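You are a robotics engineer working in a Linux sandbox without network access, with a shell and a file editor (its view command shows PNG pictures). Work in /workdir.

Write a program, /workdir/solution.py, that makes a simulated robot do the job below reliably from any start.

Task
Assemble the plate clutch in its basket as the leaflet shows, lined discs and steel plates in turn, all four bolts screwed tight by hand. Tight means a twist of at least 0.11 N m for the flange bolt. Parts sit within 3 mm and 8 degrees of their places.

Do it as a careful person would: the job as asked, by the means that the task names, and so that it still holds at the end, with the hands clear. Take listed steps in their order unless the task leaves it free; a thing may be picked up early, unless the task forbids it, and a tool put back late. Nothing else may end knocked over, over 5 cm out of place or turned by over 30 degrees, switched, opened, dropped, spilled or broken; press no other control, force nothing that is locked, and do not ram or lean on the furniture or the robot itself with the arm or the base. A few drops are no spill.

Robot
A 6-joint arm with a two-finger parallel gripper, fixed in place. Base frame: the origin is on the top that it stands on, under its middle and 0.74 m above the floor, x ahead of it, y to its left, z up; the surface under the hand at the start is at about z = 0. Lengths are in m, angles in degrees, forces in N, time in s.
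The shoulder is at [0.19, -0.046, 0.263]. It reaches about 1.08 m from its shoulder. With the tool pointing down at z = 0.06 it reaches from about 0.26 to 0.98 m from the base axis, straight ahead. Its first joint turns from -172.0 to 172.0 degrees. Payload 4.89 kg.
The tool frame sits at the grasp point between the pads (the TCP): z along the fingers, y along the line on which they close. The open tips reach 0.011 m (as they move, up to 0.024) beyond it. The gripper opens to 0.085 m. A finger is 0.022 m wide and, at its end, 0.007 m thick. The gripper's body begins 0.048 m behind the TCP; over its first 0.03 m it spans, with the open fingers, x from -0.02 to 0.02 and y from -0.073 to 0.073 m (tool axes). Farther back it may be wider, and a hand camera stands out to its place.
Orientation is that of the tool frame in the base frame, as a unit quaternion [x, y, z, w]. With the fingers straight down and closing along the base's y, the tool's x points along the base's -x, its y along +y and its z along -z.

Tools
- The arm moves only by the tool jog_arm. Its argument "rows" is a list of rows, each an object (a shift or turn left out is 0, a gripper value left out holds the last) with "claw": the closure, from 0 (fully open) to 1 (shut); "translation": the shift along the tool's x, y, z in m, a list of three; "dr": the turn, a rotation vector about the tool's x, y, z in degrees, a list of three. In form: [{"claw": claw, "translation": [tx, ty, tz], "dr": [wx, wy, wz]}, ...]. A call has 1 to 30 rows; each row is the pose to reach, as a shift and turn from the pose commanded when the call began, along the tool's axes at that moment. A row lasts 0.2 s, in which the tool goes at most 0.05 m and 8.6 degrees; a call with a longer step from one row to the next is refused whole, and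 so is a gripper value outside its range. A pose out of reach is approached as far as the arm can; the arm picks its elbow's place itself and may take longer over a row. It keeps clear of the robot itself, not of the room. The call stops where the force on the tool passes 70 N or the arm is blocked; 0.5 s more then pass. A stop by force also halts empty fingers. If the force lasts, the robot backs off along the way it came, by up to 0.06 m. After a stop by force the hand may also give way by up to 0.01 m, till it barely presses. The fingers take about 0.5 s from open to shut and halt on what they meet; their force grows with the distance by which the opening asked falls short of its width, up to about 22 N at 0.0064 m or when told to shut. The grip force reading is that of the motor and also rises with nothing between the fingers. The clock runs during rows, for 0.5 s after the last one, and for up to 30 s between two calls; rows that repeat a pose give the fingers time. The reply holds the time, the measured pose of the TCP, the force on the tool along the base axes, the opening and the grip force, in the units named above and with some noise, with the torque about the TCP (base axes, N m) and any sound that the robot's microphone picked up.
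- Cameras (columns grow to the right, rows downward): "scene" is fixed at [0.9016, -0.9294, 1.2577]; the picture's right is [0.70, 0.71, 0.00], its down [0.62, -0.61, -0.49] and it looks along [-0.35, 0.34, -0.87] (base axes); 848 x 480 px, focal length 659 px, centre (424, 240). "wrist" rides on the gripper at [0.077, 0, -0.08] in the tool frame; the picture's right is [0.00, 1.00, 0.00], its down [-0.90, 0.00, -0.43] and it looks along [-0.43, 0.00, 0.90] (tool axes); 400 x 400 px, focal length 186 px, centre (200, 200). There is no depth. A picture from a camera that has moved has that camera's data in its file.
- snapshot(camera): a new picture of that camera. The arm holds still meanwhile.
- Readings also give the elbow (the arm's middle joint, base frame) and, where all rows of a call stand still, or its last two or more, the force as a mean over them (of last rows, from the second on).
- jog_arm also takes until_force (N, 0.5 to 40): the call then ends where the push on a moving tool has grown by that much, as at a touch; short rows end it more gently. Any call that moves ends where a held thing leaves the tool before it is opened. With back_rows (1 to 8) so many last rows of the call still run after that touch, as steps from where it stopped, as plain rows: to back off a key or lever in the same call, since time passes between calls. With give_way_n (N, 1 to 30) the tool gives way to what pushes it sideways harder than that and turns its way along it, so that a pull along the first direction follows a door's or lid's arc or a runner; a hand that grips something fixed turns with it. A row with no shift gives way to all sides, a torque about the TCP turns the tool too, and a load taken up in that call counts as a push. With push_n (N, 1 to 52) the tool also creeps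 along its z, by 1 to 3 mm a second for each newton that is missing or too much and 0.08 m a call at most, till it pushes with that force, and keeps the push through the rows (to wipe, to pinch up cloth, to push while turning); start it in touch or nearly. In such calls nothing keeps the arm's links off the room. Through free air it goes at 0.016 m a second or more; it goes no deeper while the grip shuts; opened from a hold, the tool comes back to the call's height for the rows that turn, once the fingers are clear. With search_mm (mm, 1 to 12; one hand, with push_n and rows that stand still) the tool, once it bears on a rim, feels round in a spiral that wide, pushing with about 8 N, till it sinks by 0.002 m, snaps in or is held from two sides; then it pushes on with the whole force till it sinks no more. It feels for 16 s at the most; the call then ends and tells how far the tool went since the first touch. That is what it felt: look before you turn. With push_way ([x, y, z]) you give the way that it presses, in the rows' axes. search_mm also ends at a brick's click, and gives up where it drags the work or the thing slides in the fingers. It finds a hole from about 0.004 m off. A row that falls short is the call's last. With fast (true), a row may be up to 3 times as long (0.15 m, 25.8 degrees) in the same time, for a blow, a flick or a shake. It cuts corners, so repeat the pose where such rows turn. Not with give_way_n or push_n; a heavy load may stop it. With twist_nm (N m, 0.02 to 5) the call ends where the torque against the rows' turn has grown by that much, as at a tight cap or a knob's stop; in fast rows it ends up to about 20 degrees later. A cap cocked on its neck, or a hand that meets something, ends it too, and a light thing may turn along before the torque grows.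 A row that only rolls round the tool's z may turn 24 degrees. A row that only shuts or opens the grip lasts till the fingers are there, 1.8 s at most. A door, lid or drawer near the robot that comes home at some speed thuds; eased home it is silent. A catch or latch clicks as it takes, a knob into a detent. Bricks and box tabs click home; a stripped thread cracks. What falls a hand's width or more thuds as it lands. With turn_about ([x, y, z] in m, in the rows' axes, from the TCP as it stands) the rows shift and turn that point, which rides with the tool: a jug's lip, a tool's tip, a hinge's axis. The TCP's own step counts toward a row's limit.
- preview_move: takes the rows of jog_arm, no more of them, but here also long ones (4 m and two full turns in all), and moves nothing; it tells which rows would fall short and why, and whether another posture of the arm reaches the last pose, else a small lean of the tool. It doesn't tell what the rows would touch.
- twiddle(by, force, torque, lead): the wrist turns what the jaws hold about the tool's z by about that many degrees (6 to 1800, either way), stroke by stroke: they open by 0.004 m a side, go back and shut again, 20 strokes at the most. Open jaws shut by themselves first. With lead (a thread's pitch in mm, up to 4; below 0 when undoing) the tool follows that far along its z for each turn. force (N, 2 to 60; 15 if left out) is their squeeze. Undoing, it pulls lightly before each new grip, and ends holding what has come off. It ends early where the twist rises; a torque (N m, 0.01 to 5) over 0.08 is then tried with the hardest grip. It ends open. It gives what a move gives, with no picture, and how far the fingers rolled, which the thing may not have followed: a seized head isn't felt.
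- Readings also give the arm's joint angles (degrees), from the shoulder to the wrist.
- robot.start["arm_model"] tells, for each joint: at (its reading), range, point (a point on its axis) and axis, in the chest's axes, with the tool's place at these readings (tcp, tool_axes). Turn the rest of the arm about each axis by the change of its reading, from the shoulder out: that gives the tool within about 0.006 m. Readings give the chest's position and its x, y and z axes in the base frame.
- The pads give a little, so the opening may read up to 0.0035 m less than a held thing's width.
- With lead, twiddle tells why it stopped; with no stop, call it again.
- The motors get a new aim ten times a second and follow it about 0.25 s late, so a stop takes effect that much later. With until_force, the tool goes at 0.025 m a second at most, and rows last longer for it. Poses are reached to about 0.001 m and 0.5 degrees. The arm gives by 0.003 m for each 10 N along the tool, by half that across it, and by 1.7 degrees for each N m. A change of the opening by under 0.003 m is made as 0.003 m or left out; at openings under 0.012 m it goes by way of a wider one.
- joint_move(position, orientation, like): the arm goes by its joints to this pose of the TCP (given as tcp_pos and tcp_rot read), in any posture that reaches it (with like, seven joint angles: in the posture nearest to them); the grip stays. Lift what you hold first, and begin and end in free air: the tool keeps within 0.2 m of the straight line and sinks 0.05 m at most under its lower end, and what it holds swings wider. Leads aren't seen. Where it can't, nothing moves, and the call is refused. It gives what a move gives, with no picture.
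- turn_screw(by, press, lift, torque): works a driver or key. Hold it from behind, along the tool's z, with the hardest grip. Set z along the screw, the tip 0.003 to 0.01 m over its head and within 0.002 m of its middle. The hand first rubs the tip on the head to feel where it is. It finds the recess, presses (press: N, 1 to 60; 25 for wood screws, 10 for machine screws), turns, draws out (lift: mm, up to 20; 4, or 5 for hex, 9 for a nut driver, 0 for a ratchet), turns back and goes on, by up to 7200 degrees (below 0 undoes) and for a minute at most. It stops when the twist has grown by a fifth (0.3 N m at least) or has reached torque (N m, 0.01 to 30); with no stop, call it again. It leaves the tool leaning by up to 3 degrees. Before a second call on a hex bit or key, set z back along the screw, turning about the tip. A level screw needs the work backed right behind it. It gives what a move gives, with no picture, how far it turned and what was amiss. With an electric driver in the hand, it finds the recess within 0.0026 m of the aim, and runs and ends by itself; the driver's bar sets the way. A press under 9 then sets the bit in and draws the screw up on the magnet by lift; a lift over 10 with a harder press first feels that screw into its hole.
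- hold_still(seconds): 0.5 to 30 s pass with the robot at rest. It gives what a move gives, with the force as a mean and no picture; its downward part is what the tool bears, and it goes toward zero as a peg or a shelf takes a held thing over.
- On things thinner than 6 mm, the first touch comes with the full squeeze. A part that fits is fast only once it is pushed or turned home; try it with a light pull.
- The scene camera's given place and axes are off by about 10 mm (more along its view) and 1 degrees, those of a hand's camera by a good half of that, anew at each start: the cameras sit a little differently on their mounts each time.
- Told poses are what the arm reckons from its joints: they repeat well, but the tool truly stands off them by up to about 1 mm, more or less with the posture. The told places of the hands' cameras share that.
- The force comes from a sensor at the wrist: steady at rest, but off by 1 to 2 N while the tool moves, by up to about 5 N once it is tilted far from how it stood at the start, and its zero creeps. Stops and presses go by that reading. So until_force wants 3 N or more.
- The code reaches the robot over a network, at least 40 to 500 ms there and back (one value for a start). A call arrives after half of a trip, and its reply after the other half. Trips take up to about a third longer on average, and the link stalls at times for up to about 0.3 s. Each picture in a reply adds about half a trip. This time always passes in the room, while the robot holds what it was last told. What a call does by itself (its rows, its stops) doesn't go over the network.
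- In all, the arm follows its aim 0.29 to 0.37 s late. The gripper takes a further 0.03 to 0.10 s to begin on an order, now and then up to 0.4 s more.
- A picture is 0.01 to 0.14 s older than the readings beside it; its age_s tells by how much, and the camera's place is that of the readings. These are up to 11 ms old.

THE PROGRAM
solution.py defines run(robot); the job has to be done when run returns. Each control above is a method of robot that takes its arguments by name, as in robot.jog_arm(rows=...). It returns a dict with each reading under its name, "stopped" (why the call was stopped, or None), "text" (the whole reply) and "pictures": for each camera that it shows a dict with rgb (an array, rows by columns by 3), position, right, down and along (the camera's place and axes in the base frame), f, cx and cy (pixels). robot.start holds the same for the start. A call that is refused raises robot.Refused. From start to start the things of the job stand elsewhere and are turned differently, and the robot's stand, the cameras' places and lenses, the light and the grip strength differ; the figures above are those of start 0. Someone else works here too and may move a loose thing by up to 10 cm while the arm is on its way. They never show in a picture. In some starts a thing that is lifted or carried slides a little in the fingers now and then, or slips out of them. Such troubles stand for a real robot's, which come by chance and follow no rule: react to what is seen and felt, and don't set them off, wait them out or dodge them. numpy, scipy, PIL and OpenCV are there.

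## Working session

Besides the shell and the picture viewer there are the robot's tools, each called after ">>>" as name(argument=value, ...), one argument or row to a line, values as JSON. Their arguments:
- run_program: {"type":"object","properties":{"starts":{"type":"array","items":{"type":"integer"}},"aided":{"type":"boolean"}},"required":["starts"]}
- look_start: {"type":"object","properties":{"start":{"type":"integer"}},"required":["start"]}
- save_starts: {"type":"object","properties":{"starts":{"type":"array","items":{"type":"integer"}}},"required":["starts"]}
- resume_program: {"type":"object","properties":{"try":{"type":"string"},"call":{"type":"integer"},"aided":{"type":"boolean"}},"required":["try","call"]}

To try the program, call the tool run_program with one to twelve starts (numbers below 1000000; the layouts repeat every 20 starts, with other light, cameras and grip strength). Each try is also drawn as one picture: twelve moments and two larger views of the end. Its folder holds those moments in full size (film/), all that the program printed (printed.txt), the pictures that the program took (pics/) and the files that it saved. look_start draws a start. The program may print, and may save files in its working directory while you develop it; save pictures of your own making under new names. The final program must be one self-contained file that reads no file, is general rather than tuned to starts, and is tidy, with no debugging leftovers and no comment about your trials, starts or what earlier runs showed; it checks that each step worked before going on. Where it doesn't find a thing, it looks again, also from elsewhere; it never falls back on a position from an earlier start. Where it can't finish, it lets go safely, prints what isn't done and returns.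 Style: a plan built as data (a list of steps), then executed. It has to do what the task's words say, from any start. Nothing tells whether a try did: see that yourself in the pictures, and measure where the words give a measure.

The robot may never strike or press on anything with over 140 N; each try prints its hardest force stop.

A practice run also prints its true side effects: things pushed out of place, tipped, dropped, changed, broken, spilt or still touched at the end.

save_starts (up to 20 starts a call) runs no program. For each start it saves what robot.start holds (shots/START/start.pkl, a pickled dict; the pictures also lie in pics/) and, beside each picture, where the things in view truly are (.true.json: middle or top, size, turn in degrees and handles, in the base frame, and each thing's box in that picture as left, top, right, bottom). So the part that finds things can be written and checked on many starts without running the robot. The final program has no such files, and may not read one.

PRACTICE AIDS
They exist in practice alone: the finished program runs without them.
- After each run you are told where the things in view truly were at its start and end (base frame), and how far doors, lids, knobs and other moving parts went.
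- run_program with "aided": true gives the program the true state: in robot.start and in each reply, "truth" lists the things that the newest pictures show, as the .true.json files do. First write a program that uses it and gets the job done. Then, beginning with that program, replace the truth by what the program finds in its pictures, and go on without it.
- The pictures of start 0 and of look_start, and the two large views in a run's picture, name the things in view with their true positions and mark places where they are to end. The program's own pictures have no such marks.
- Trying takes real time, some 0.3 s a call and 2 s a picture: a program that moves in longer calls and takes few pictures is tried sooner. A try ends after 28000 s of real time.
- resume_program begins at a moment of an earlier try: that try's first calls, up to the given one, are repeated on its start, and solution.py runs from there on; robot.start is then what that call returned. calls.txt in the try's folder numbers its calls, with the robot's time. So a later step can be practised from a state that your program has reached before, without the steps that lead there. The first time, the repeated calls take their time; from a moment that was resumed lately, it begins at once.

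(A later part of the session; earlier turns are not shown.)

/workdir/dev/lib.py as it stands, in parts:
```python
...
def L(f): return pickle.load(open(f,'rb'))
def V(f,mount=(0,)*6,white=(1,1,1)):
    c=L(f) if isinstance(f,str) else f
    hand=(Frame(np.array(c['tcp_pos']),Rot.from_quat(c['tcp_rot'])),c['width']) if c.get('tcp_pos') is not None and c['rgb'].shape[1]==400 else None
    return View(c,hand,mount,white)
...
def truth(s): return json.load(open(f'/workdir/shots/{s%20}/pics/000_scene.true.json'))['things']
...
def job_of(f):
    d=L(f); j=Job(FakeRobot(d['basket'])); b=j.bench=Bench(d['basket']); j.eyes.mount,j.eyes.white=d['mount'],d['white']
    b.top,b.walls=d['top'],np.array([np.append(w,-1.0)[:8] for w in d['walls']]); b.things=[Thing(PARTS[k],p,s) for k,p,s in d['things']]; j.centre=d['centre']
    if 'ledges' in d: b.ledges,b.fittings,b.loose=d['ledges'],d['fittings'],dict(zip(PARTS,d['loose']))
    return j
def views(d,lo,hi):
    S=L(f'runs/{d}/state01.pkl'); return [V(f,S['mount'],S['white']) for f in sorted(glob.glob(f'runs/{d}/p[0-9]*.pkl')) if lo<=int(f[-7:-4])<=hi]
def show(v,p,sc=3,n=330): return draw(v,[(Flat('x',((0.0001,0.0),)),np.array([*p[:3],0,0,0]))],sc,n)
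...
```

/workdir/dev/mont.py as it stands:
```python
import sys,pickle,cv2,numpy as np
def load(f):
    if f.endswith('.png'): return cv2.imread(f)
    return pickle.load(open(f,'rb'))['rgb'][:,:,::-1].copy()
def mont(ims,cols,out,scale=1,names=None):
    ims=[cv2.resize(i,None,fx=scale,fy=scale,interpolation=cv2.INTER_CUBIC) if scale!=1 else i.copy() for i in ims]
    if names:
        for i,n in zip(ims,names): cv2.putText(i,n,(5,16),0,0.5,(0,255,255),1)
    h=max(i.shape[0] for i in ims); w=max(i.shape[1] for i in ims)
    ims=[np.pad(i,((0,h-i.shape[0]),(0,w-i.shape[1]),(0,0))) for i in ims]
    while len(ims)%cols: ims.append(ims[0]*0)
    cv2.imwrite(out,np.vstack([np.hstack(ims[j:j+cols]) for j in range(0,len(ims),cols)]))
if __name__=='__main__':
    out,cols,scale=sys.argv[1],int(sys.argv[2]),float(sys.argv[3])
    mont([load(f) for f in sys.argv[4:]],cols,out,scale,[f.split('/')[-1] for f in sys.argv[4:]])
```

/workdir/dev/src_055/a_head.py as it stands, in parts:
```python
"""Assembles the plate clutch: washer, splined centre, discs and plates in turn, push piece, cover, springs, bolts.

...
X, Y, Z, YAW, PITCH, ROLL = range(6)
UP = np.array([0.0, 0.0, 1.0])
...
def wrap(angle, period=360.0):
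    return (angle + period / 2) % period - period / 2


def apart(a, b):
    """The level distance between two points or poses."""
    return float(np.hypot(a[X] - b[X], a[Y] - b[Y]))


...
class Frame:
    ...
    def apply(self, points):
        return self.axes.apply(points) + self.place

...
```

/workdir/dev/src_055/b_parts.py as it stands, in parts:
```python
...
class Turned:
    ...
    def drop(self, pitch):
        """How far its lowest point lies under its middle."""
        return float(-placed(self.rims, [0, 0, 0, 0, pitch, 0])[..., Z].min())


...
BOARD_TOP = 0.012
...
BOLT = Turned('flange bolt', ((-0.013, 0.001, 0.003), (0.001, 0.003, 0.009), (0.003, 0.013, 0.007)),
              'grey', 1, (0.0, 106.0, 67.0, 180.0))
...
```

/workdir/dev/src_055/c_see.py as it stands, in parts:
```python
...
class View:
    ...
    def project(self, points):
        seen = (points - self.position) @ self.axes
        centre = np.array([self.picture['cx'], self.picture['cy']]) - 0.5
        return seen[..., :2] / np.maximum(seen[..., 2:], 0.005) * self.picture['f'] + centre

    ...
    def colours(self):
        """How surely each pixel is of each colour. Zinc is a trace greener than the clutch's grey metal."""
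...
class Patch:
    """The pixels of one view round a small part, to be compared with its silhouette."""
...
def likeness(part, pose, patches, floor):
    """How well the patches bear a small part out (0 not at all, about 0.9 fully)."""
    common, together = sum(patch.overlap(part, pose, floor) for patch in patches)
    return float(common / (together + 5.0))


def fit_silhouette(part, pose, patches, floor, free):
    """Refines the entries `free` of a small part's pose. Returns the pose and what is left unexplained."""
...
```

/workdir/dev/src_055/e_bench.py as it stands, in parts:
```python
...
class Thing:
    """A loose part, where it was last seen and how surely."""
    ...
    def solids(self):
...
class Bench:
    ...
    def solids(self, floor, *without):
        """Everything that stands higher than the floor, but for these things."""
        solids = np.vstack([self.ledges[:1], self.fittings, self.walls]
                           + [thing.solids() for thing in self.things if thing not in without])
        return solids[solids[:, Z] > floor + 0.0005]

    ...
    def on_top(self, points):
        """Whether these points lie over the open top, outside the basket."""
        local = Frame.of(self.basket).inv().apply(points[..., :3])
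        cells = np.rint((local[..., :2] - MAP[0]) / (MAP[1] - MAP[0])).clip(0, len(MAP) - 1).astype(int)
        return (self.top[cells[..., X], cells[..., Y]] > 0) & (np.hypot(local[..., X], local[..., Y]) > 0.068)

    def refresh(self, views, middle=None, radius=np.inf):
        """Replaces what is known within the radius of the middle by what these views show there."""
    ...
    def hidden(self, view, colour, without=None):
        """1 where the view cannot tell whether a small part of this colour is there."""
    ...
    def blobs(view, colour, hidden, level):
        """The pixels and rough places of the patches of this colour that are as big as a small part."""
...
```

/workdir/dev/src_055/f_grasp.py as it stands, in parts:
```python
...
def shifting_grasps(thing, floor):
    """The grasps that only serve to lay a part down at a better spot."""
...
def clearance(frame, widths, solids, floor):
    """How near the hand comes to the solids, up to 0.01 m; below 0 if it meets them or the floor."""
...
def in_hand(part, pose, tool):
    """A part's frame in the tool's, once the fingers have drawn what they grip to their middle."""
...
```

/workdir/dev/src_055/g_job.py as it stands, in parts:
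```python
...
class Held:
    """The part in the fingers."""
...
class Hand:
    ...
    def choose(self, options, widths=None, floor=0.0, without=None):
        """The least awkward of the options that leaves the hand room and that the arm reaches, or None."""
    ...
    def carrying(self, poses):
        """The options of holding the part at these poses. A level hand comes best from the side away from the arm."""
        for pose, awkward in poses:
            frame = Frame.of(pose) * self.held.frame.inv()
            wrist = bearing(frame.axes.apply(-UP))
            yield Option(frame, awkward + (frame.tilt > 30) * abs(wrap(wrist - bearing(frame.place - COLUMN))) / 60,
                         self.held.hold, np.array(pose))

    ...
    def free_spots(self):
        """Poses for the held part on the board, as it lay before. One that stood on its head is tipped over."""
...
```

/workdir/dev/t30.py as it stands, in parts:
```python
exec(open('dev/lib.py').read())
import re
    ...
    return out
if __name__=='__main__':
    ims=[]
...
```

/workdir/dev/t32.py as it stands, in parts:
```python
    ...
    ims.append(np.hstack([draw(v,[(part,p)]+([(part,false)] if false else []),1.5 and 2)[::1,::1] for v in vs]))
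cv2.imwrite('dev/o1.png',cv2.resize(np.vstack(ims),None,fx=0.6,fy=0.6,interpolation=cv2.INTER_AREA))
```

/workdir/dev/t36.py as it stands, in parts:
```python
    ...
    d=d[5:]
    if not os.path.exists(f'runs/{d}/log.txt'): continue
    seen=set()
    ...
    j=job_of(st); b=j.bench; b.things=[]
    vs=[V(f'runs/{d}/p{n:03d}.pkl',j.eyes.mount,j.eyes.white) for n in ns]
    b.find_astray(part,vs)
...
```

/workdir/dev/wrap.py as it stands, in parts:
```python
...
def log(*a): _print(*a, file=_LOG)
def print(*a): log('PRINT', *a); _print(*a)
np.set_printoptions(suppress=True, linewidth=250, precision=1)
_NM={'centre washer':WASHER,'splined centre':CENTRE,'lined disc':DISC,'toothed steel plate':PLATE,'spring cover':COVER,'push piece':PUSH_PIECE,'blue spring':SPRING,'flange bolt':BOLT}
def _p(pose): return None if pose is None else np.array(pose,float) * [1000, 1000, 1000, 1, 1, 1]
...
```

```bash
cd /workdir; awk '/STEP flange bolt 4/{f=1} f' runs/055_start236/log.txt | grep -n "" | sed -n '/# closely/,$p' | head -130 | cut -c1-170 | grep -v "SNAP\|t1[0-9]* [0-9]* \[.* 19[0-9]\.[0-9]\]" | head -90
```

```text
42:# closely [ 227.1 -197.3   13. ]
43:622 preview every row is in reach
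44:623 t1058 16 [ 228.2 -215.6  131.4] s90 l0 j8 F [-0.3, 0.7, -0.1] Tz 0.01 w85.3 g0
46:625 preview every row is in reach
47:626 t1061 8 [ 226.7 -274.6  129.8] s90 l0 j7 F [-0.2, 0.8, 0.1] Tz 0.01 w85.3 g0
49:# near [('flange bolt', array([ 227.9, -196.3,   13. ,    0. ,  180. ,    0. ]), 0.72, '')]
50:628 preview every row is in reach
51:# take flange bolt [ 227.9 -196.3   13.     0.   180.     0. ] awk 2.5 side 0 tilt 15 room 6.0
52:629 t1063 1 [ 226.7 -274.8  165.4] s90 l0 j7 F [0.0, 1.0, -0.2] Tz -0.01 w85.3 g0
53:630 t1067 18 [ 237.1 -196.    61.7] s0 l15 j116 F [0.9, 1.0, -0.1] Tz 0.06 w24.1 g0
55:# confirm None 
56:PRINT flange bolt 4: the flange bolt is not where it was seen
57:632 t1069 5 [ 237.5 -195.7  164.9] s0 l15 j116 F [0.8, 1.1, -0.2] Tz 0.02 w24.1 g0
58:633 t1072 8 [ 269.7 -366.   124.3] s0 l0 j101 F [0.7, 0.5, 0.1] Tz 0.01 w49.9 g0
60:# centre [ 346.  -365.6   68.    -0.2    0.     0. ]  {225.0, 45.0, 135.0}
61:# check False [] []
62:# survey 2
63:635 t1073 1 [ 269.7 -365.7  165.4] s0 l0 j101 F [0.1, 0.7, -0.2] Tz 0.01 w49.9 g0
68:640 t1080 7 [ 299.3 -266.   189.9] s0 l0 j110 F [0.3, 0.7, -0.6] Tz 0.0 w85.3 g0
72:644 t1085 6 [470.1 -65.8 188.7] s0 l0 j152 F [-0.3, 1.2, 0.0] Tz 0.0 w85.3 g0
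74:646 t1088 7 [ 468.1 -265.7  189.8] s0 l0 j131 F [0.4, 0.7, -0.3] Tz 0.0 w85.3 g0
78:650 t1092 7 [ 469.  -665.   188.6] s0 l0 j112 F [0.7, 1.3, 0.5] Tz 0.01 w85.3 g0
80:# things e bolt [227, -198, 13, 0, 180] 0.59
81:# search basket
82:652 t1097 13 [ 270.9 -364.6  125.7] s0 l0 j102 F [0.9, 0.6, 0.4] Tz 0.01 w49.9 g0
84:654 t1099 6 [ 309.6 -416.5  139.8] s0 l0 j105 F [0.0, 0.9, 0.2] Tz 0.0 w49.9 g0
86:656 t1101 5 [ 310.  -315.9  140.1] s0 l0 j109 F [0.5, 0.6, -0.2] Tz 0.0 w49.9 g0
88:# astray [] []
89:# closely [ 227.2 -197.5   13. ]
90:658 preview every row is in reach
91:659 t1106 16 [ 227.8 -214.   129.3] s90 l0 j8 F [0.3, 1.0, 0.4] Tz 0.01 w85.3 g0
93:661 preview every row is in reach
94:662 t1108 8 [ 227.  -274.7  130.1] s90 l0 j7 F [0.3, 1.1, 0.5] Tz 0.01 w85.3 g0
96:# near [('flange bolt', array([ 227.9, -196.2,   13. ,    0. ,  180. ,    0. ]), 0.72, '')]
97:664 preview every row is in reach
98:# take flange bolt [ 227.9 -196.2   13.     0.   180.     0. ] awk 2.5 side -180 tilt 15 room 3.4
99:665 t1110 1 [ 226.9 -274.2  164.8] s90 l0 j7 F [0.1, 1.8, -0.1] Tz -0.01 w85.3 g0
100:666 t1115 18 [ 237.1 -196.    62.3] s-180 l15 j-64 F [1.2, 0.3, -0.3] Tz 0.02 w24.4 g0
102:# confirm [ 227.9 -196.2   13.     0.   180.     0. ] 
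103:668 t1118 8 until=4.0 [ 238.2 -196.5   26.3] s-180 l15 j-64 F [1.0, 1.0, 0.3] Tz 0.05 w24.4 g0
104:669 t1119 2 [ 238.2 -196.5   26.3] s-180 l15 j-64 F [1.0, 0.8, 0.4] Tz 0.04 w18.3 g0
105:670 t1120 2 [ 238.2 -196.5   26.3] s-180 l15 j-64 F [1.2, 0.9, 0.6] Tz 0.05 w18.3 g21
106:671 t1122 6 [ 238.2 -195.8  164.9] s-180 l15 j-64 F [1.1, 0.3, -0.3] Tz 0.02 w18.3 g21
107:# lay down
108:# abandon
109:672 t1125 7 [ 238.2 -196.3   61.3] s-180 l15 j-64 F [0.9, 0.5, 0.4] Tz 0.04 w18.3 g20
110:673 t1128 8 until=3.0 [ 238.6 -197.    26.4] s-180 l15 j-64 F [1.2, 0.7, -0.1] Tz 0.03 w18.3 g21 stopped in row 8: the force on the tool changed by as much as was ask
111:674 t1129 2 [ 238.6 -197.    26.3] s-180 l15 j-64 F [1.1, 0.7, 0.1] Tz 0.03 w25.5 g0
112:PRINT flange bolt 4: there is no room to lay the flange bolt down
113:675 t1131 6 [ 238.9 -196.5  164.8] s-180 l15 j-64 F [1.4, 0.5, 0.5] Tz 0.03 w25.5 g0
114:676 t1136 22 [ 268.  -351.4  142.4] s15 l0 j86 F [-0.1, 1.1, 0.2] Tz 0.01 w50.5 g0
115:677 t1138 6 [ 270.2 -366.2  125.1] s0 l0 j101 F [0.3, 0.7, 0.3] Tz 0.01 w50.5 g0
117:# centre [ 345.8 -365.4   68.    -0.2    0.     0. ]  {225.0, 45.0, 135.0}
118:# check False [] []
119:# survey 2
120:679 t1140 1 [ 270.8 -365.9  165.2] s0 l0 j101 F [0.3, 0.4, -0.7] Tz 0.0 w50.5 g0
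121:680 t1142 9 [ 298.5 -665.4  189.6] s-0 l0 j99 F [0.2, 0.8, -0.2] Tz 0.01 w85.3 g0
129:688 t1152 6 [469.3 -65.1 188.9] s0 l0 j152 F [0.0, 0.6, 0.1] Tz -0.01 w85.3 g0
135:694 t1159 7 [ 470.2 -665.2  189.7] s0 l0 j112 F [-0.1, 0.9, -0.3] Tz 0.01 w85.3 g0
137:# things e bolt [226, -199, 10, 178, 106] 0.52
138:# search basket
139:696 t1163 13 [ 269.1 -365.4  126.7] s0 l0 j101 F [0.0, 0.7, 0.6] Tz 0.01 w50.5 g0
141:698 t1166 6 [ 309.1 -415.6  138.7] s-0 l0 j105 F [-0.1, 0.7, 0.2] Tz 0.01 w50.5 g0
143:700 t1168 7 [ 308.8 -316.4  140.8] s0 l0 j109 F [0.2, 0.5, 0.1] Tz 0.0 w50.5 g0
145:# astray [] []
146:# closely [ 226.5 -198.7    9.7]
147:702 preview every row is in reach
148:703 t1172 16 [ 226.  -215.3  130.7] s90 l0 j8 F [0.2, 0.6, 0.1] Tz 0.02 w85.3 g0
150:705 preview every row is in reach
151:706 t1175 8 [ 227.2 -276.3  129.4] s90 l0 j7 F [0.0, 0.8, 0.3] Tz 0.01 w85.3 g0
153:# near [('flange bolt', array([ 228.2, -197.1,   13. ,    0. ,  180. ,    0. ]), 0.73, '')]
154:708 preview every row is in reach
155:# take flange bolt [ 228.2 -197.1   13.     0.   180.     0. ] awk 2.5 side -180 tilt 15 room 3.6
156:709 t1178 1 [ 227.3 -275.8  165.1] s90 l0 j7 F [0.5, 0.7, -0.4] Tz 0.0 w85.3 g0
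157:710 t1182 18 [ 237.3 -196.9   62.2] s-180 l15 j-64 F [0.6, 0.8, 0.3] Tz 0.05 w24.1 g0
159:# confirm [ 228.2 -197.1   13.     0.   180.     0. ] 
160:712 t1183 1 [ 237.9 -197.7   62.4] s-180 l15 j-64 F [0.8, 0.7, 0.0] Tz 0.05 w24.1 g0
161:713 t1186 8 until=4.0 [ 238.1 -197.6   27. ] s-180 l15 j-64 F [1.0, 0.5, 0.4] Tz 0.05 w24.1 g0
162:714 t1187 2 [ 238.1 -197.6   27.1] s-180 l15 j-64 F [1.2, 0.5, 0.9] Tz 0.04 w18.3 g2
163:715 t1188 2 [ 238.2 -197.5   27.1] s-180 l15 j-64 F [1.5, 0.3, 0.5] Tz 0.04 w18.3 g19
164:716 t1190 6 [ 237.7 -196.3  164.7] s-180 l15 j-64 F [1.0, 1.0, -0.6] Tz 0.05 w18.3 g20
165:# lay down
166:# abandon
167:717 t1193 7 [ 238.1 -197.7   62.3] s-180 l15 j-64 F [1.2, 0.9, 0.3] Tz 0.06 w18.3 g20
168:718 t1196 8 until=3.0 [ 239.2 -197.7   27.2] s-180 l15 j-64 F [1.5, 0.2, 0.8] Tz 0.02 w18.3 g20 stopped in row 8: the force on the tool changed by as much as was aske
169:719 t1197 2 [ 239.1 -197.7   27.2] s-180 l15 j-64 F [1.4, 0.6, 0.2] Tz 0.04 w25.5 g0
170:PRINT flange bolt 4: there is no room to lay the flange bolt down
171:720 t1199 6 [ 238.2 -196.5  165. ] s-180 l15 j-64 F [1.1, 0.5, 0.3] Tz 0.03 w25.5 g0
```

```bash
cd /workdir; cat > dev/t37.py <<'E'
exec(open('dev/lib.py').read())
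def marks(d,step):
    out=[];last=[];f=False
    for l in open(f'runs/{d}/log.txt'):
        f|=('STEP '+step) in l
        if l.strip().endswith('SNAP'): last.append(int(l.split()[0]))
        if f and l.startswith('# near'): out.append(('near',last[-2:]))
        if f and l.startswith('# confirm'): out.append(('confirm',last[-1:]))
    return out
if __name__=='__main__':
  rows=[]
  for d,step,p,sel in (('055_start236','flange bolt 4',[.226,-.199,.012],range(0,8)),('055_start237','flange bolt 2',[.201,-.327,.022],range(0,8))):
    S=L(f'runs/{d}/state01.pkl'); ms=marks(d,step); print(ms[:12])
    ns=[n for k in sel for n in ms[k][1]][:12]
    for n in ns:
        im=show(V(f'runs/{d}/p{n:03d}.pkl',S['mount'],S['white']),np.array(p),4,240); cv2.putText(im,str(n),(4,14),0,0.5,(0,255,255),1); rows.append(im)
  mont(rows,6,'dev/o1.png')
E
python3 dev/t37.py
```

```text
[('near', [624, 627]), ('confirm', [631]), ('near', [660, 663]), ('confirm', [667]), ('near', [704, 707]), ('confirm', [711]), ('near', [749, 752]), ('near', [781, 784]), ('near', [813, 816]), ('confirm', [821]), ('near', [852, 855]), ('confirm', [859])]
[('confirm', [384]), ('near', [417, 420]), ('confirm', [424]), ('near', [447, 450]), ('confirm', [454]), ('near', [477, 480]), ('confirm', [484]), ('near', [513, 516]), ('confirm', [520]), ('near', [554, 557]), ('confirm', [561]), ('near', [595, 598])]
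```

View /workdir/dev/o1.png

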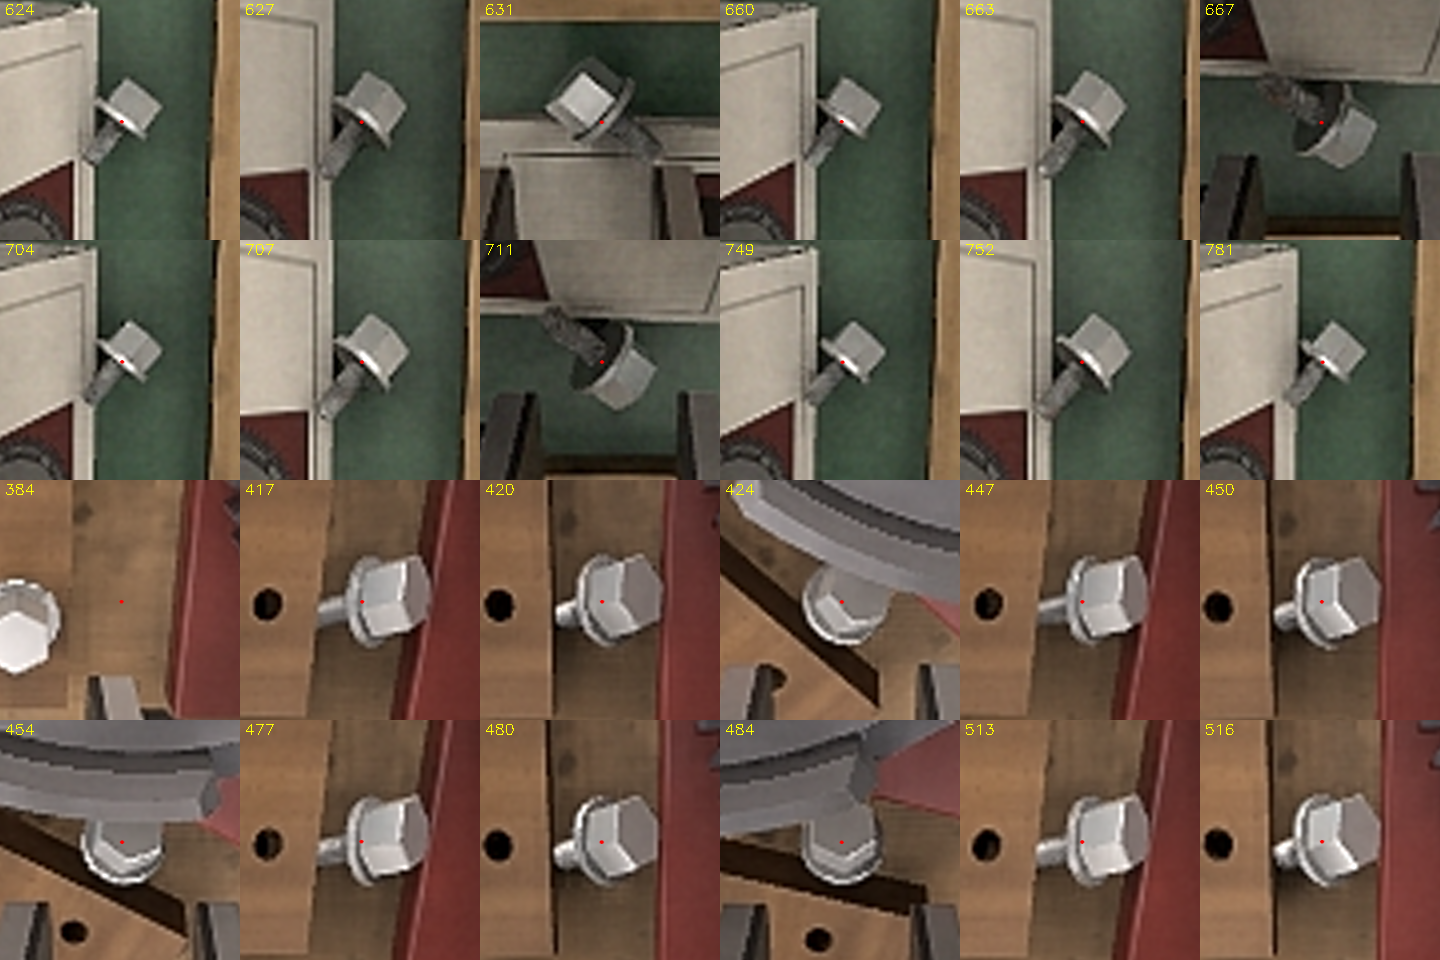

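```bash
cd /workdir; cat > dev/t38.py <<'E'
exec(open('dev/t37.py').read().split("if __name__")[0])
for s in range(20):
    try: T=truth(s)
    except Exception as e: print(s,'none'); continue
    b=[t for t in T if t['name'].startswith('basket')][0]['centre']
    print(s,[(t['name'][:6],(np.subtract(t['centre'],[b[0],b[1],0])*1000).round().astype(int).tolist()) for t in T if t['name'] in('flange bolt','blue spring','push piece') and t['centre'][2]<0.0195])
d='055_start236'; j=job_of(f'runs/{d}/state19.pkl'); b=j.bench
print(P(b.basket))
ims=[]
for ns in ([624,627],[749,752]):
    vs=[V(f'runs/{d}/p{n:03d}.pkl',j.eyes.mount,j.eyes.white) for n in ns]
    b.things=[]; b.refresh(vs,np.array([.228,-.198,.013,0,0,0]),0.03); print([(P(t.pose),t.sureness) for t in b.things])
    for v in vs:
        b.things=[]
        c=v.project(np.array([.226,-.199,.01]))
        for m in (v.rgb/255,np.dstack([v.colours['grey']]*3),np.dstack([v.bulk*1.0]*3),np.dstack([v.colours['zinc']]*3),np.dstack([v.colours['bare']]*3)):
            ims.append(cv2.resize(cv2.getRectSubPix((m*255).clip(0,255).astype(np.uint8),(70,70),tuple(map(float,c)))[:,:,::-1],None,fx=3,fy=3,interpolation=0))
    ps=[Patch(v,np.array([.226,-.199,.01]),'grey',b.hidden(v,'grey')) for v in vs]
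    for yaw in range(-180,180,30):
        p,c=fit_silhouette(BOLT,np.array([.226,-.199,BOLT.drop(106),yaw,106,0]),ps,0,(X,Y,Z,YAW,PITCH)); print('  ',P(p),round(c,1),round(likeness(BOLT,p,ps,0),2))
    p,c=fit_silhouette(BOLT,np.array([.226,-.199,.013,0,180,0]),ps,0,(X,Y)); print('  ',P(p),round(c,1),round(likeness(BOLT,p,ps,0),2))
mont(ims,5,'dev/o1.png')
E
python3 dev/t38.py
```

```text
Traceback (most recent call last):
  File "/workdir/dev/t38.py", line 5, in <module>
    b=[t for t in T if t['name'].startswith('basket')][0]['centre']
      ~~~~~~~~~~~~~~~~~~~~~~~~~~~~~~~~~~~~~~~~~~~~~~~~^^^
IndexError: list index out of range
```

View /workdir/dev/o1.png

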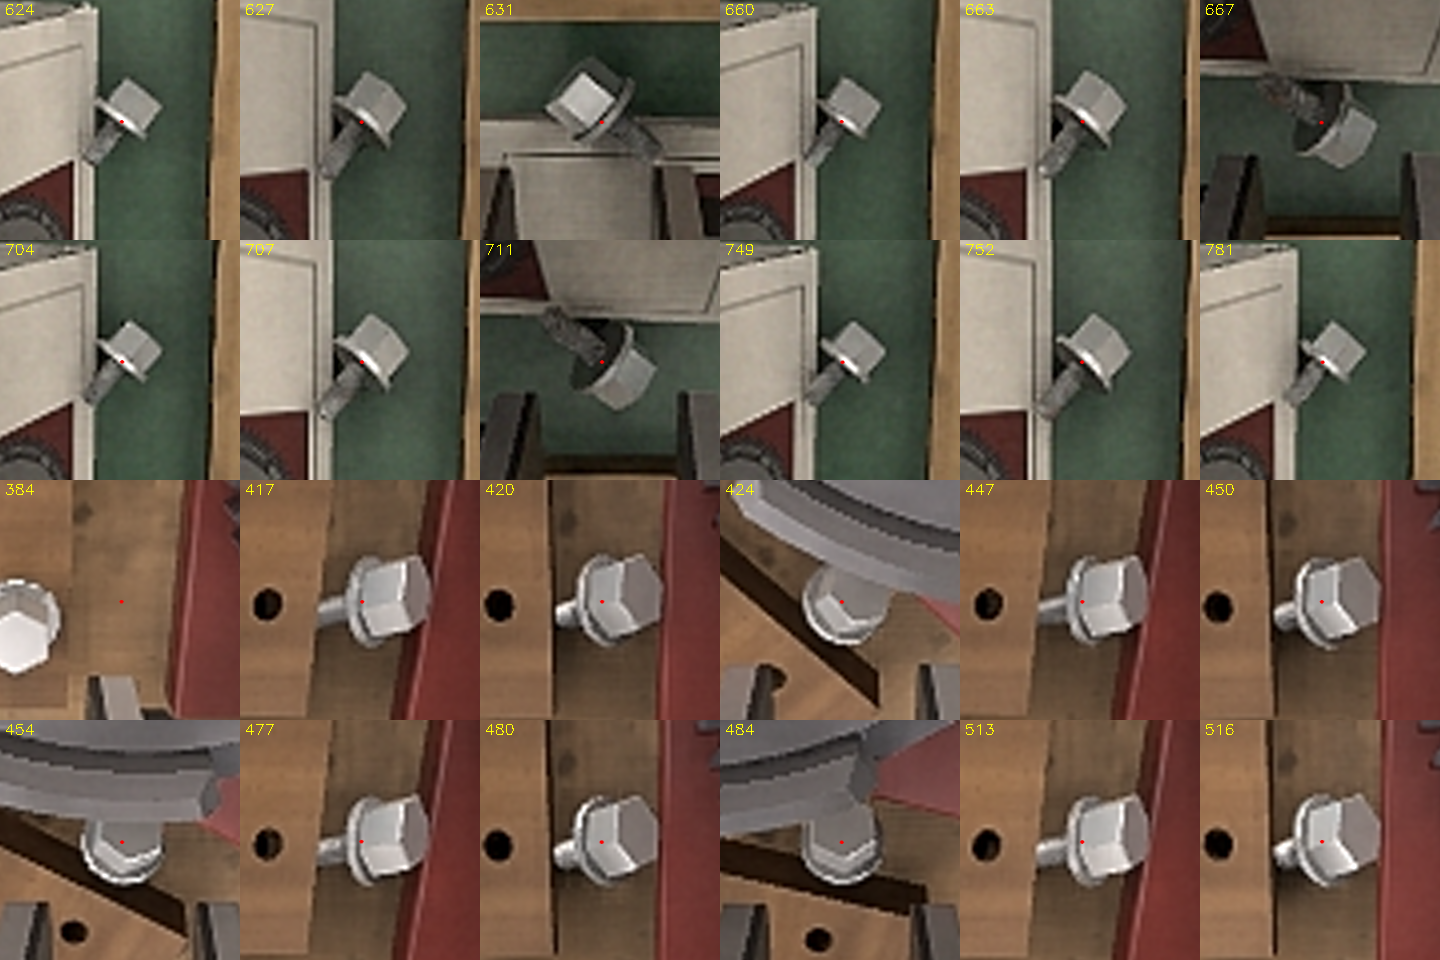

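```bash
cd /workdir; python3 - <<'E'
s=open('dev/t38.py').read()
s=s.replace("""    b=[t for t in T if t['name'].startswith('basket')][0]['centre']
""","""    b=[0,0]
""")
open('dev/t38.py','w').write(s)
E
python3 dev/t38.py
```

```text
0 []
1 []
2 []
3 []
4 []
5 []
6 []
7 []
8 []
9 []
10 [('blue s', [566, -397, 8])]
11 []
12 []
13 []
14 []
15 []
16 []
17 []
18 []
19 []
[346.3, -365.4, 0.0, 0.1, 0.0, 0.0]
[([227.9, -196.3, 13.0, 0.0, 180.0, 0.0], 0.7226728796958923)]
   [228.7, -196.3, 10.4, -185.1, 106.6, 0.0] 154.5 0.53
   [229.7, -195.6, 10.4, -148.3, 106.5, 0.0] 141.3 0.59
   [227.7, -195.1, 10.5, -133.6, 106.7, 0.0] 151.5 0.54
   [228.3, -193.0, 10.2, -99.1, 106.5, 0.0] 151.7 0.6
   [223.9, -192.1, 10.4, -42.4, 106.0, 0.0] 131.8 0.65
   [223.0, -194.3, 10.5, -20.5, 105.9, 0.0] 123.1 0.68
   [222.9, -194.8, 10.5, -16.3, 105.9, 0.0] 122.9 0.68
   [224.5, -201.0, 10.4, 51.1, 106.1, 0.0] 101.4 0.68
   [224.5, -201.0, 10.4, 51.1, 106.1, 0.0] 101.4 0.68
   [224.7, -200.7, 10.5, 51.7, 106.0, 0.0] 102.7 0.68
   [230.7, -200.1, 10.4, 126.6, 106.2, 0.0] 153.5 0.59
   [228.9, -197.5, 10.5, 157.2, 106.5, 0.0] 160.4 0.52
   [227.7, -196.4, 13.0, 0.0, 180.0, 0.0] 123.0 0.73
[]
   [229.2, -197.9, 10.3, -162.3, 106.5, 0.0] 160.7 0.58
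   [228.9, -197.2, 10.4, -146.4, 106.7, 0.0] 157.9 0.6
   [227.2, -196.7, 10.4, -132.7, 106.8, 0.0] 164.7 0.57
   [229.1, -193.9, 10.3, -99.5, 106.5, 0.0] 162.3 0.64
   [224.1, -194.7, 10.5, -27.6, 105.9, 0.0] 141.4 0.7
   [223.9, -195.3, 10.5, -23.4, 106.0, 0.0] 140.2 0.7
   [223.5, -195.5, 10.5, -20.4, 106.0, 0.0] 140.3 0.69
   [225.0, -201.5, 10.6, 46.7, 106.3, 0.0] 103.6 0.74
   [225.0, -201.5, 10.6, 46.7, 106.3, 0.0] 103.6 0.74
   [225.1, -201.3, 10.5, 46.9, 106.3, 0.0] 104.4 0.74
   [231.0, -200.7, 10.4, 125.9, 106.4, 0.0] 180.3 0.59
   [228.1, -198.1, 10.6, 163.1, 106.7, 0.0] 185.8 0.52
   [228.6, -197.5, 13.0, 0.0, 180.0, 0.0] 140.5 0.75
```

View /workdir/dev/o1.png

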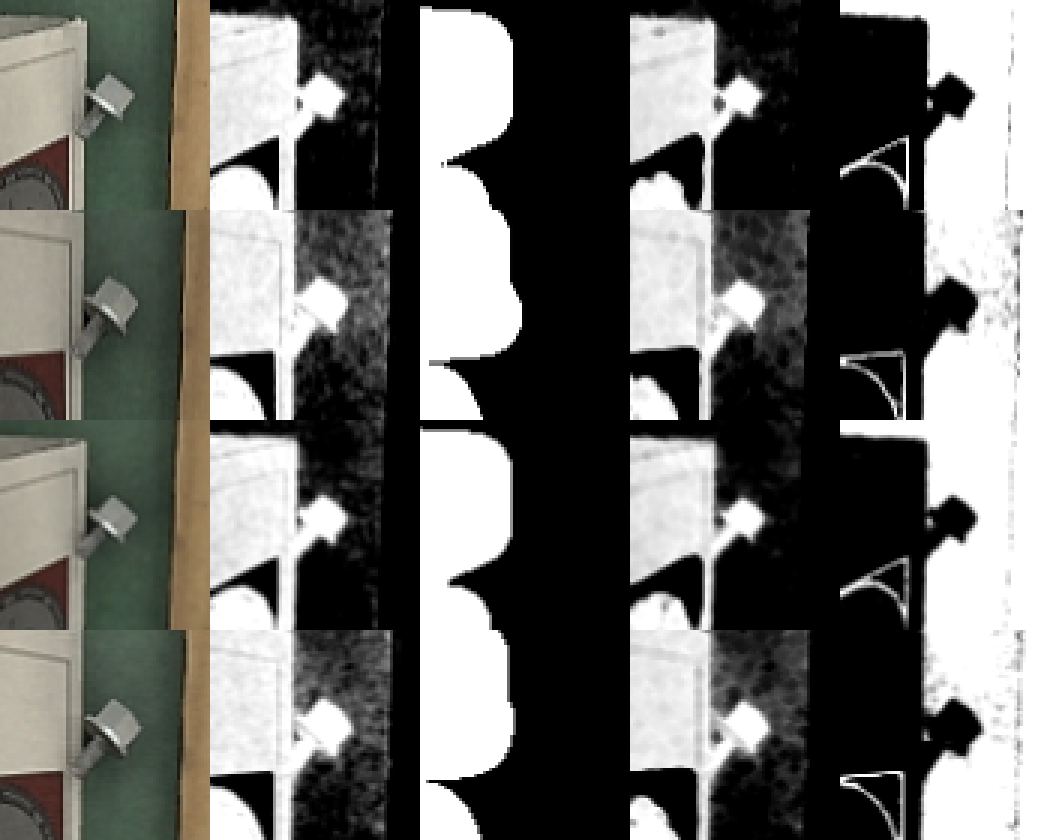

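```bash
cd /workdir; cat > dev/t39.py <<'E'
exec(open('dev/t37.py').read().split("if __name__")[0])
print([(t['centre'],t['tilt']) for t in truth(16) if t['name']=='flange bolt'])
d='055_start236'; j=job_of(f'runs/{d}/state19.pkl'); b=j.bench; b.things=[]
for ns in ([624,627],[749,752]):
    vs=[V(f'runs/{d}/p{n:03d}.pkl',j.eyes.mount,j.eyes.white) for n in ns]
    for v in vs:
        print([(P(p),bool(b.on_top(p))) for px,p in b.blobs(v,'grey',b.hidden(v,'grey'),BOARD_TOP) if apart(p,[.226,-.199])<0.05])
t=Thing(BOLT,np.array([.2279,-.1962,.013,0,180,0]))
for lean in (0,15,-15,25,-25):
    o=[o for o in shifting_grasps(t,0.0) if abs(o.frame.tilt-abs(lean))<1 and abs(wrap(o.frame.side-180))<1 and o.frame.axes.apply(UP)[X]*lean>=-1e-6][0]
    j.held=Held(BOLT,in_hand(BOLT,t.pose,o.frame),o.hold,o.frame)
    opts=list(j.carrying(j.free_spots())); r=j.choose(opts,(o.hold.width,o.hold.after),BOARD_TOP)
    print(lean,o.frame.tilt,len(opts),opts[0].frame.tilt,P(opts[0].frame.place),clearance(opts[0].frame,(o.hold.width,o.hold.after),b.solids(BOARD_TOP),BOARD_TOP),r and r.awkward)
E
python3 dev/t39.py
```

```text
[([0.495, -0.306, 0.022], 106)]
[([218.9, -228.6, 22.0], True)]
[([230.2, -195.4, 22.0], True), ([214.7, -244.4, 22.0], False)]
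[([218.7, -230.6, 22.0], True)]
[([220.4, -224.6, 22.0], True)]
0 0.0 1335 54.999999999999986 [357.0, -725.4, 37.1] -0.0006548947415358133 2.749968337907257
15 15.000000000000018 1335 39.999999999999986 [357.5, -725.4, 41.3] 0.001186404678854753 2.680039116850266
-15 15.000000000000018 1335 70.00000000000001 [353.2, -725.4, 35.1] -0.00047726392140200625 2.7449333256536717
25 24.99999999999999 1335 30.000000000000004 [358.9, -725.4, 43.9] 0.002511942406042087 1.1388845452469236
-25 24.99999999999999 1335 79.99999999999999 [351.2, -725.4, 32.9] -1.0 None
```

```bash
cd /workdir; grep -B19 "# tight" runs/055_start236/log.txt | sed 's/\[ *[0-9].\{15,22\}\] s/s/' | awk '{ if ($1=="#") print; else { for(i=1;i<=NF;i++) if($i=="Tz") printf "%s/%s/%s ", $(i+1), $(i+2), $(i+3) } }'; grep -B19 "# tight" runs/055_start229/log.txt | awk '{ if ($1=="#") print; else { for(i=1;i<=NF;i++) if($i=="Tz") printf "%s/%s/%s ", $(i+1), $(i+2), $(i+3) } }' | head -2; sed -n '/STEP flange bolt 2/,/PRINT/p' runs/055_start237/log.txt | cut -c1-190;  grep -B4 "# abandon" runs/055_start237/log.txt | cut -c1-150
```

```text
0.0/w12.8/g22 -0.08/w12.8/g22 -0.03/w14.5/g22 0.05/w14.8/g23 0.05/w14.8/g23 0.01/w14.8/g23 -0.01/w14.5/g23 -0.05/w13.9/g23 -0.09/w13.3/g23 0.07/w12.8/g23 0.17/w13.6/g22 0.13/w13.9/g23 0.14/w14.5/g23 0.11/w14.8/g23 0.1/w14.8/g23 0.08/w14.8/g22 0.0/w20.9/g0 0.0/w20.9/g0 0.01/w20.9/g0 # tight 0.14333333333333337
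-0.01/w13.3/g23 -0.11/w13.3/g22 -0.01/w13.3/g23 0.14/w13.9/g23 0.14/w14.5/g23 0.11/w14.8/g23 0.09/w14.8/g23 0.06/w14.8/g22 0.05/w14.8/g22 0.0/w14.8/g23 0.0/w14.5/g23 -0.04/w13.9/g23 -0.07/w13.6/g22 0.01/w13.3/g23 0.18/w13.3/g22 0.15/w13.9/g23 0.0/w20.3/g0 0.0/w20.3/g0 -0.01/w20.3/g0 # tight 0.16
0.02/w13.3/g22 -0.17/w13.3/g23 0.0/w14.8/g23 0.15/w13.3/g23 0.17/w13.9/g23 0.15/w14.5/g22 0.13/w14.5/g23 0.1/w14.8/g23 0.09/w14.8/g23 0.07/w14.8/g23 0.04/w14.8/g23 -0.01/w14.8/g23 -0.03/w14.5/g23 -0.07/w13.9/g23 -0.01/w13.3/g23 0.13/w13.3/g23 0.01/w21.2/g0 0.02/w21.2/g0 0.0/w21.2/g0 # tight 0.14
-0.01/w13.1/g25 -0.06/w12.8/g25 0.02/w13.1/g25 0.12/w14.7/g25 0.1/w14.7/g25 0.1/w14.7/g25 0.05/w14.7/g25 0.01/w14.4/g25 -0.02/w14.1/g25 -0.07/w13.4/g24 0.03/w13.1/g25 0.16/w13.1/g25 0.2/w13.4/g24 0.21/w14.4/g25 0.18/w14.4/g25 0.14/w14.7/g24 0.01/w20.5/g0 0.01/w20.5/g0 0.0/w20.5/g0 # tight 0.19
0.01/w14.7/g25 -0.08/w12.8/g24 -0.04/w14.4/g25 -0.01/w14.4/g25 -0.04/w14.1/g25 -0.05/w13.1/g25 0.14/w13.1/g25 0.2/w13.4/g25 0.19/w14.1/g25 0.17/w14.4/g25 0.16/w14.7/g25 0.13/w14.7/g24 0.1/w14.7/g25 0.06/w14.7/g25 0.03/w14.7/g25 0.0/w14.4/g25 0.0/w21.1/g0 0.01/w21.1/g0 0.0/w21.1/g0 # tight 0.18333333333333335
#### STEP flange bolt 2 380
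381 preview every row is in reach
# take flange bolt [ 199.8 -305.2   25.     0.     0.     0. ] awk 0.0 side 0 tilt 0 room 7.0
382 t655 1 [ 170.  -414.8  165.1] s1 l0 j86 F [0.3, -0.3, -0.8] Tz 0.0 w50.4 g0
383 t658 8 [ 200.  -305.1   89.7] s-0 l0 j92 F [0.1, -0.4, -0.6] Tz 0.01 w23.8 g0
384 SNAP
# confirm [ 199.6 -304.4   25.     0.     0.     0. ] 
385 t659 1 [ 199.1 -305.    88.7] s0 l0 j91 F [0.5, 0.3, -1.3] Tz 0.0 w23.8 g0
386 t662 8 until=4.0 [ 199.2 -304.8   53. ] s0 l0 j91 F [-0.4, 0.3, -0.5] Tz 0.01 w23.8 g0
387 t664 2 [ 199.1 -304.3   54.2] s0 l0 j91 F [0.5, -0.1, 0.0] Tz 0.01 w14.8 g14 stopped in row 2: the held thing left the tool; the commanded pose is 
388 t664 2 [ 199.1 -304.3   54.2] s0 l0 j91 F [-0.1, 0.3, -1.3] Tz 0.0 w14.8 g4 stopped in row 2: the held thing left the tool; the commanded pose is 
PRINT flange bolt 2: the part slipped out of the fingers
562 t914 1 [ 201.3 -327.5   89. ] s120 l0 j-29 F [0.1, -0.7, -1.0] Tz 0.01 w22.7 g0
563 t917 8 until=4.0 [ 201.4 -327.1   53.9] s120 l0 j-29 F [0.4, -0.5, -0.7] Tz 0.01 w22.7 g0
564 t918 2 [ 201.5 -327.3   54.3] s120 l0 j-29 F [-0.3, -0.3, 0.1] Tz -0.01 w14.4 g0
565 t920 2 [ 201.4 -327.6   59.2] s120 l0 j-29 F [1.0, 2.6, 15.1] Tz -0.02 w0.0 g22
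# abandon
--
603 t977 1 [ 202.1 -328.6   88.6] s135 l0 j-44 F [0.2, -0.8, 0.2] Tz 0.0 w23.8 g0
604 t979 7 until=4.0 [ 202.2 -328.5   53.9] s135 l0 j-44 F [-0.2, -0.5, -0.6] Tz 0.0 w23.8 g0
605 t981 2 [ 202.  -329.    54.9] s135 l0 j-44 F [-1.0, -3.0, 1.4] Tz -0.01 w14.8 g1
606 t982 2 [ 202.  -328.8   59.7] s135 l0 j-44 F [-1.4, -1.7, 15.0] Tz -0.01 w0.0 g33
# abandon
--
644 t1040 1 [ 202.8 -322.8   89.3] s90 l15 j2 F [-0.6, -0.8, -0.4] Tz 0.02 w23.8 g0
645 t1042 7 until=4.0 [ 203.  -322.9   55.3] s90 l15 j2 F [-0.6, -0.3, 0.5] Tz 0.04 w23.8 g0
646 t1043 2 [ 203.  -322.9   55.3] s90 l15 j2 F [-0.7, 0.0, 0.1] Tz 0.03 w13.7 g0
647 t1045 2 [ 203.  -322.9   55.3] s90 l15 j2 F [-0.8, -0.3, 0.7] Tz 0.03 w0.0 g33
# abandon
--
800 t1378 1 [ 191.9 -332.3   84. ] s98 l0 j-9 F [-0.3, -0.8, 0.9] Tz -0.01 w33.1 g0
801 t1381 7 until=4.0 [ 192.  -332.2   49.8] s98 l0 j-9 F [-0.7, -0.7, 1.2] Tz -0.02 w33.1 g0
802 t1382 2 [ 192.  -332.1   49.9] s99 l0 j-9 F [-0.4, -0.7, 1.1] Tz -0.02 w27.4 g0
803 t1384 2 [ 191.9 -332.6   51.3] s99 l0 j-9 F [-0.2, -2.4, 3.5] Tz -0.01 w1.4 g34
# abandon
```

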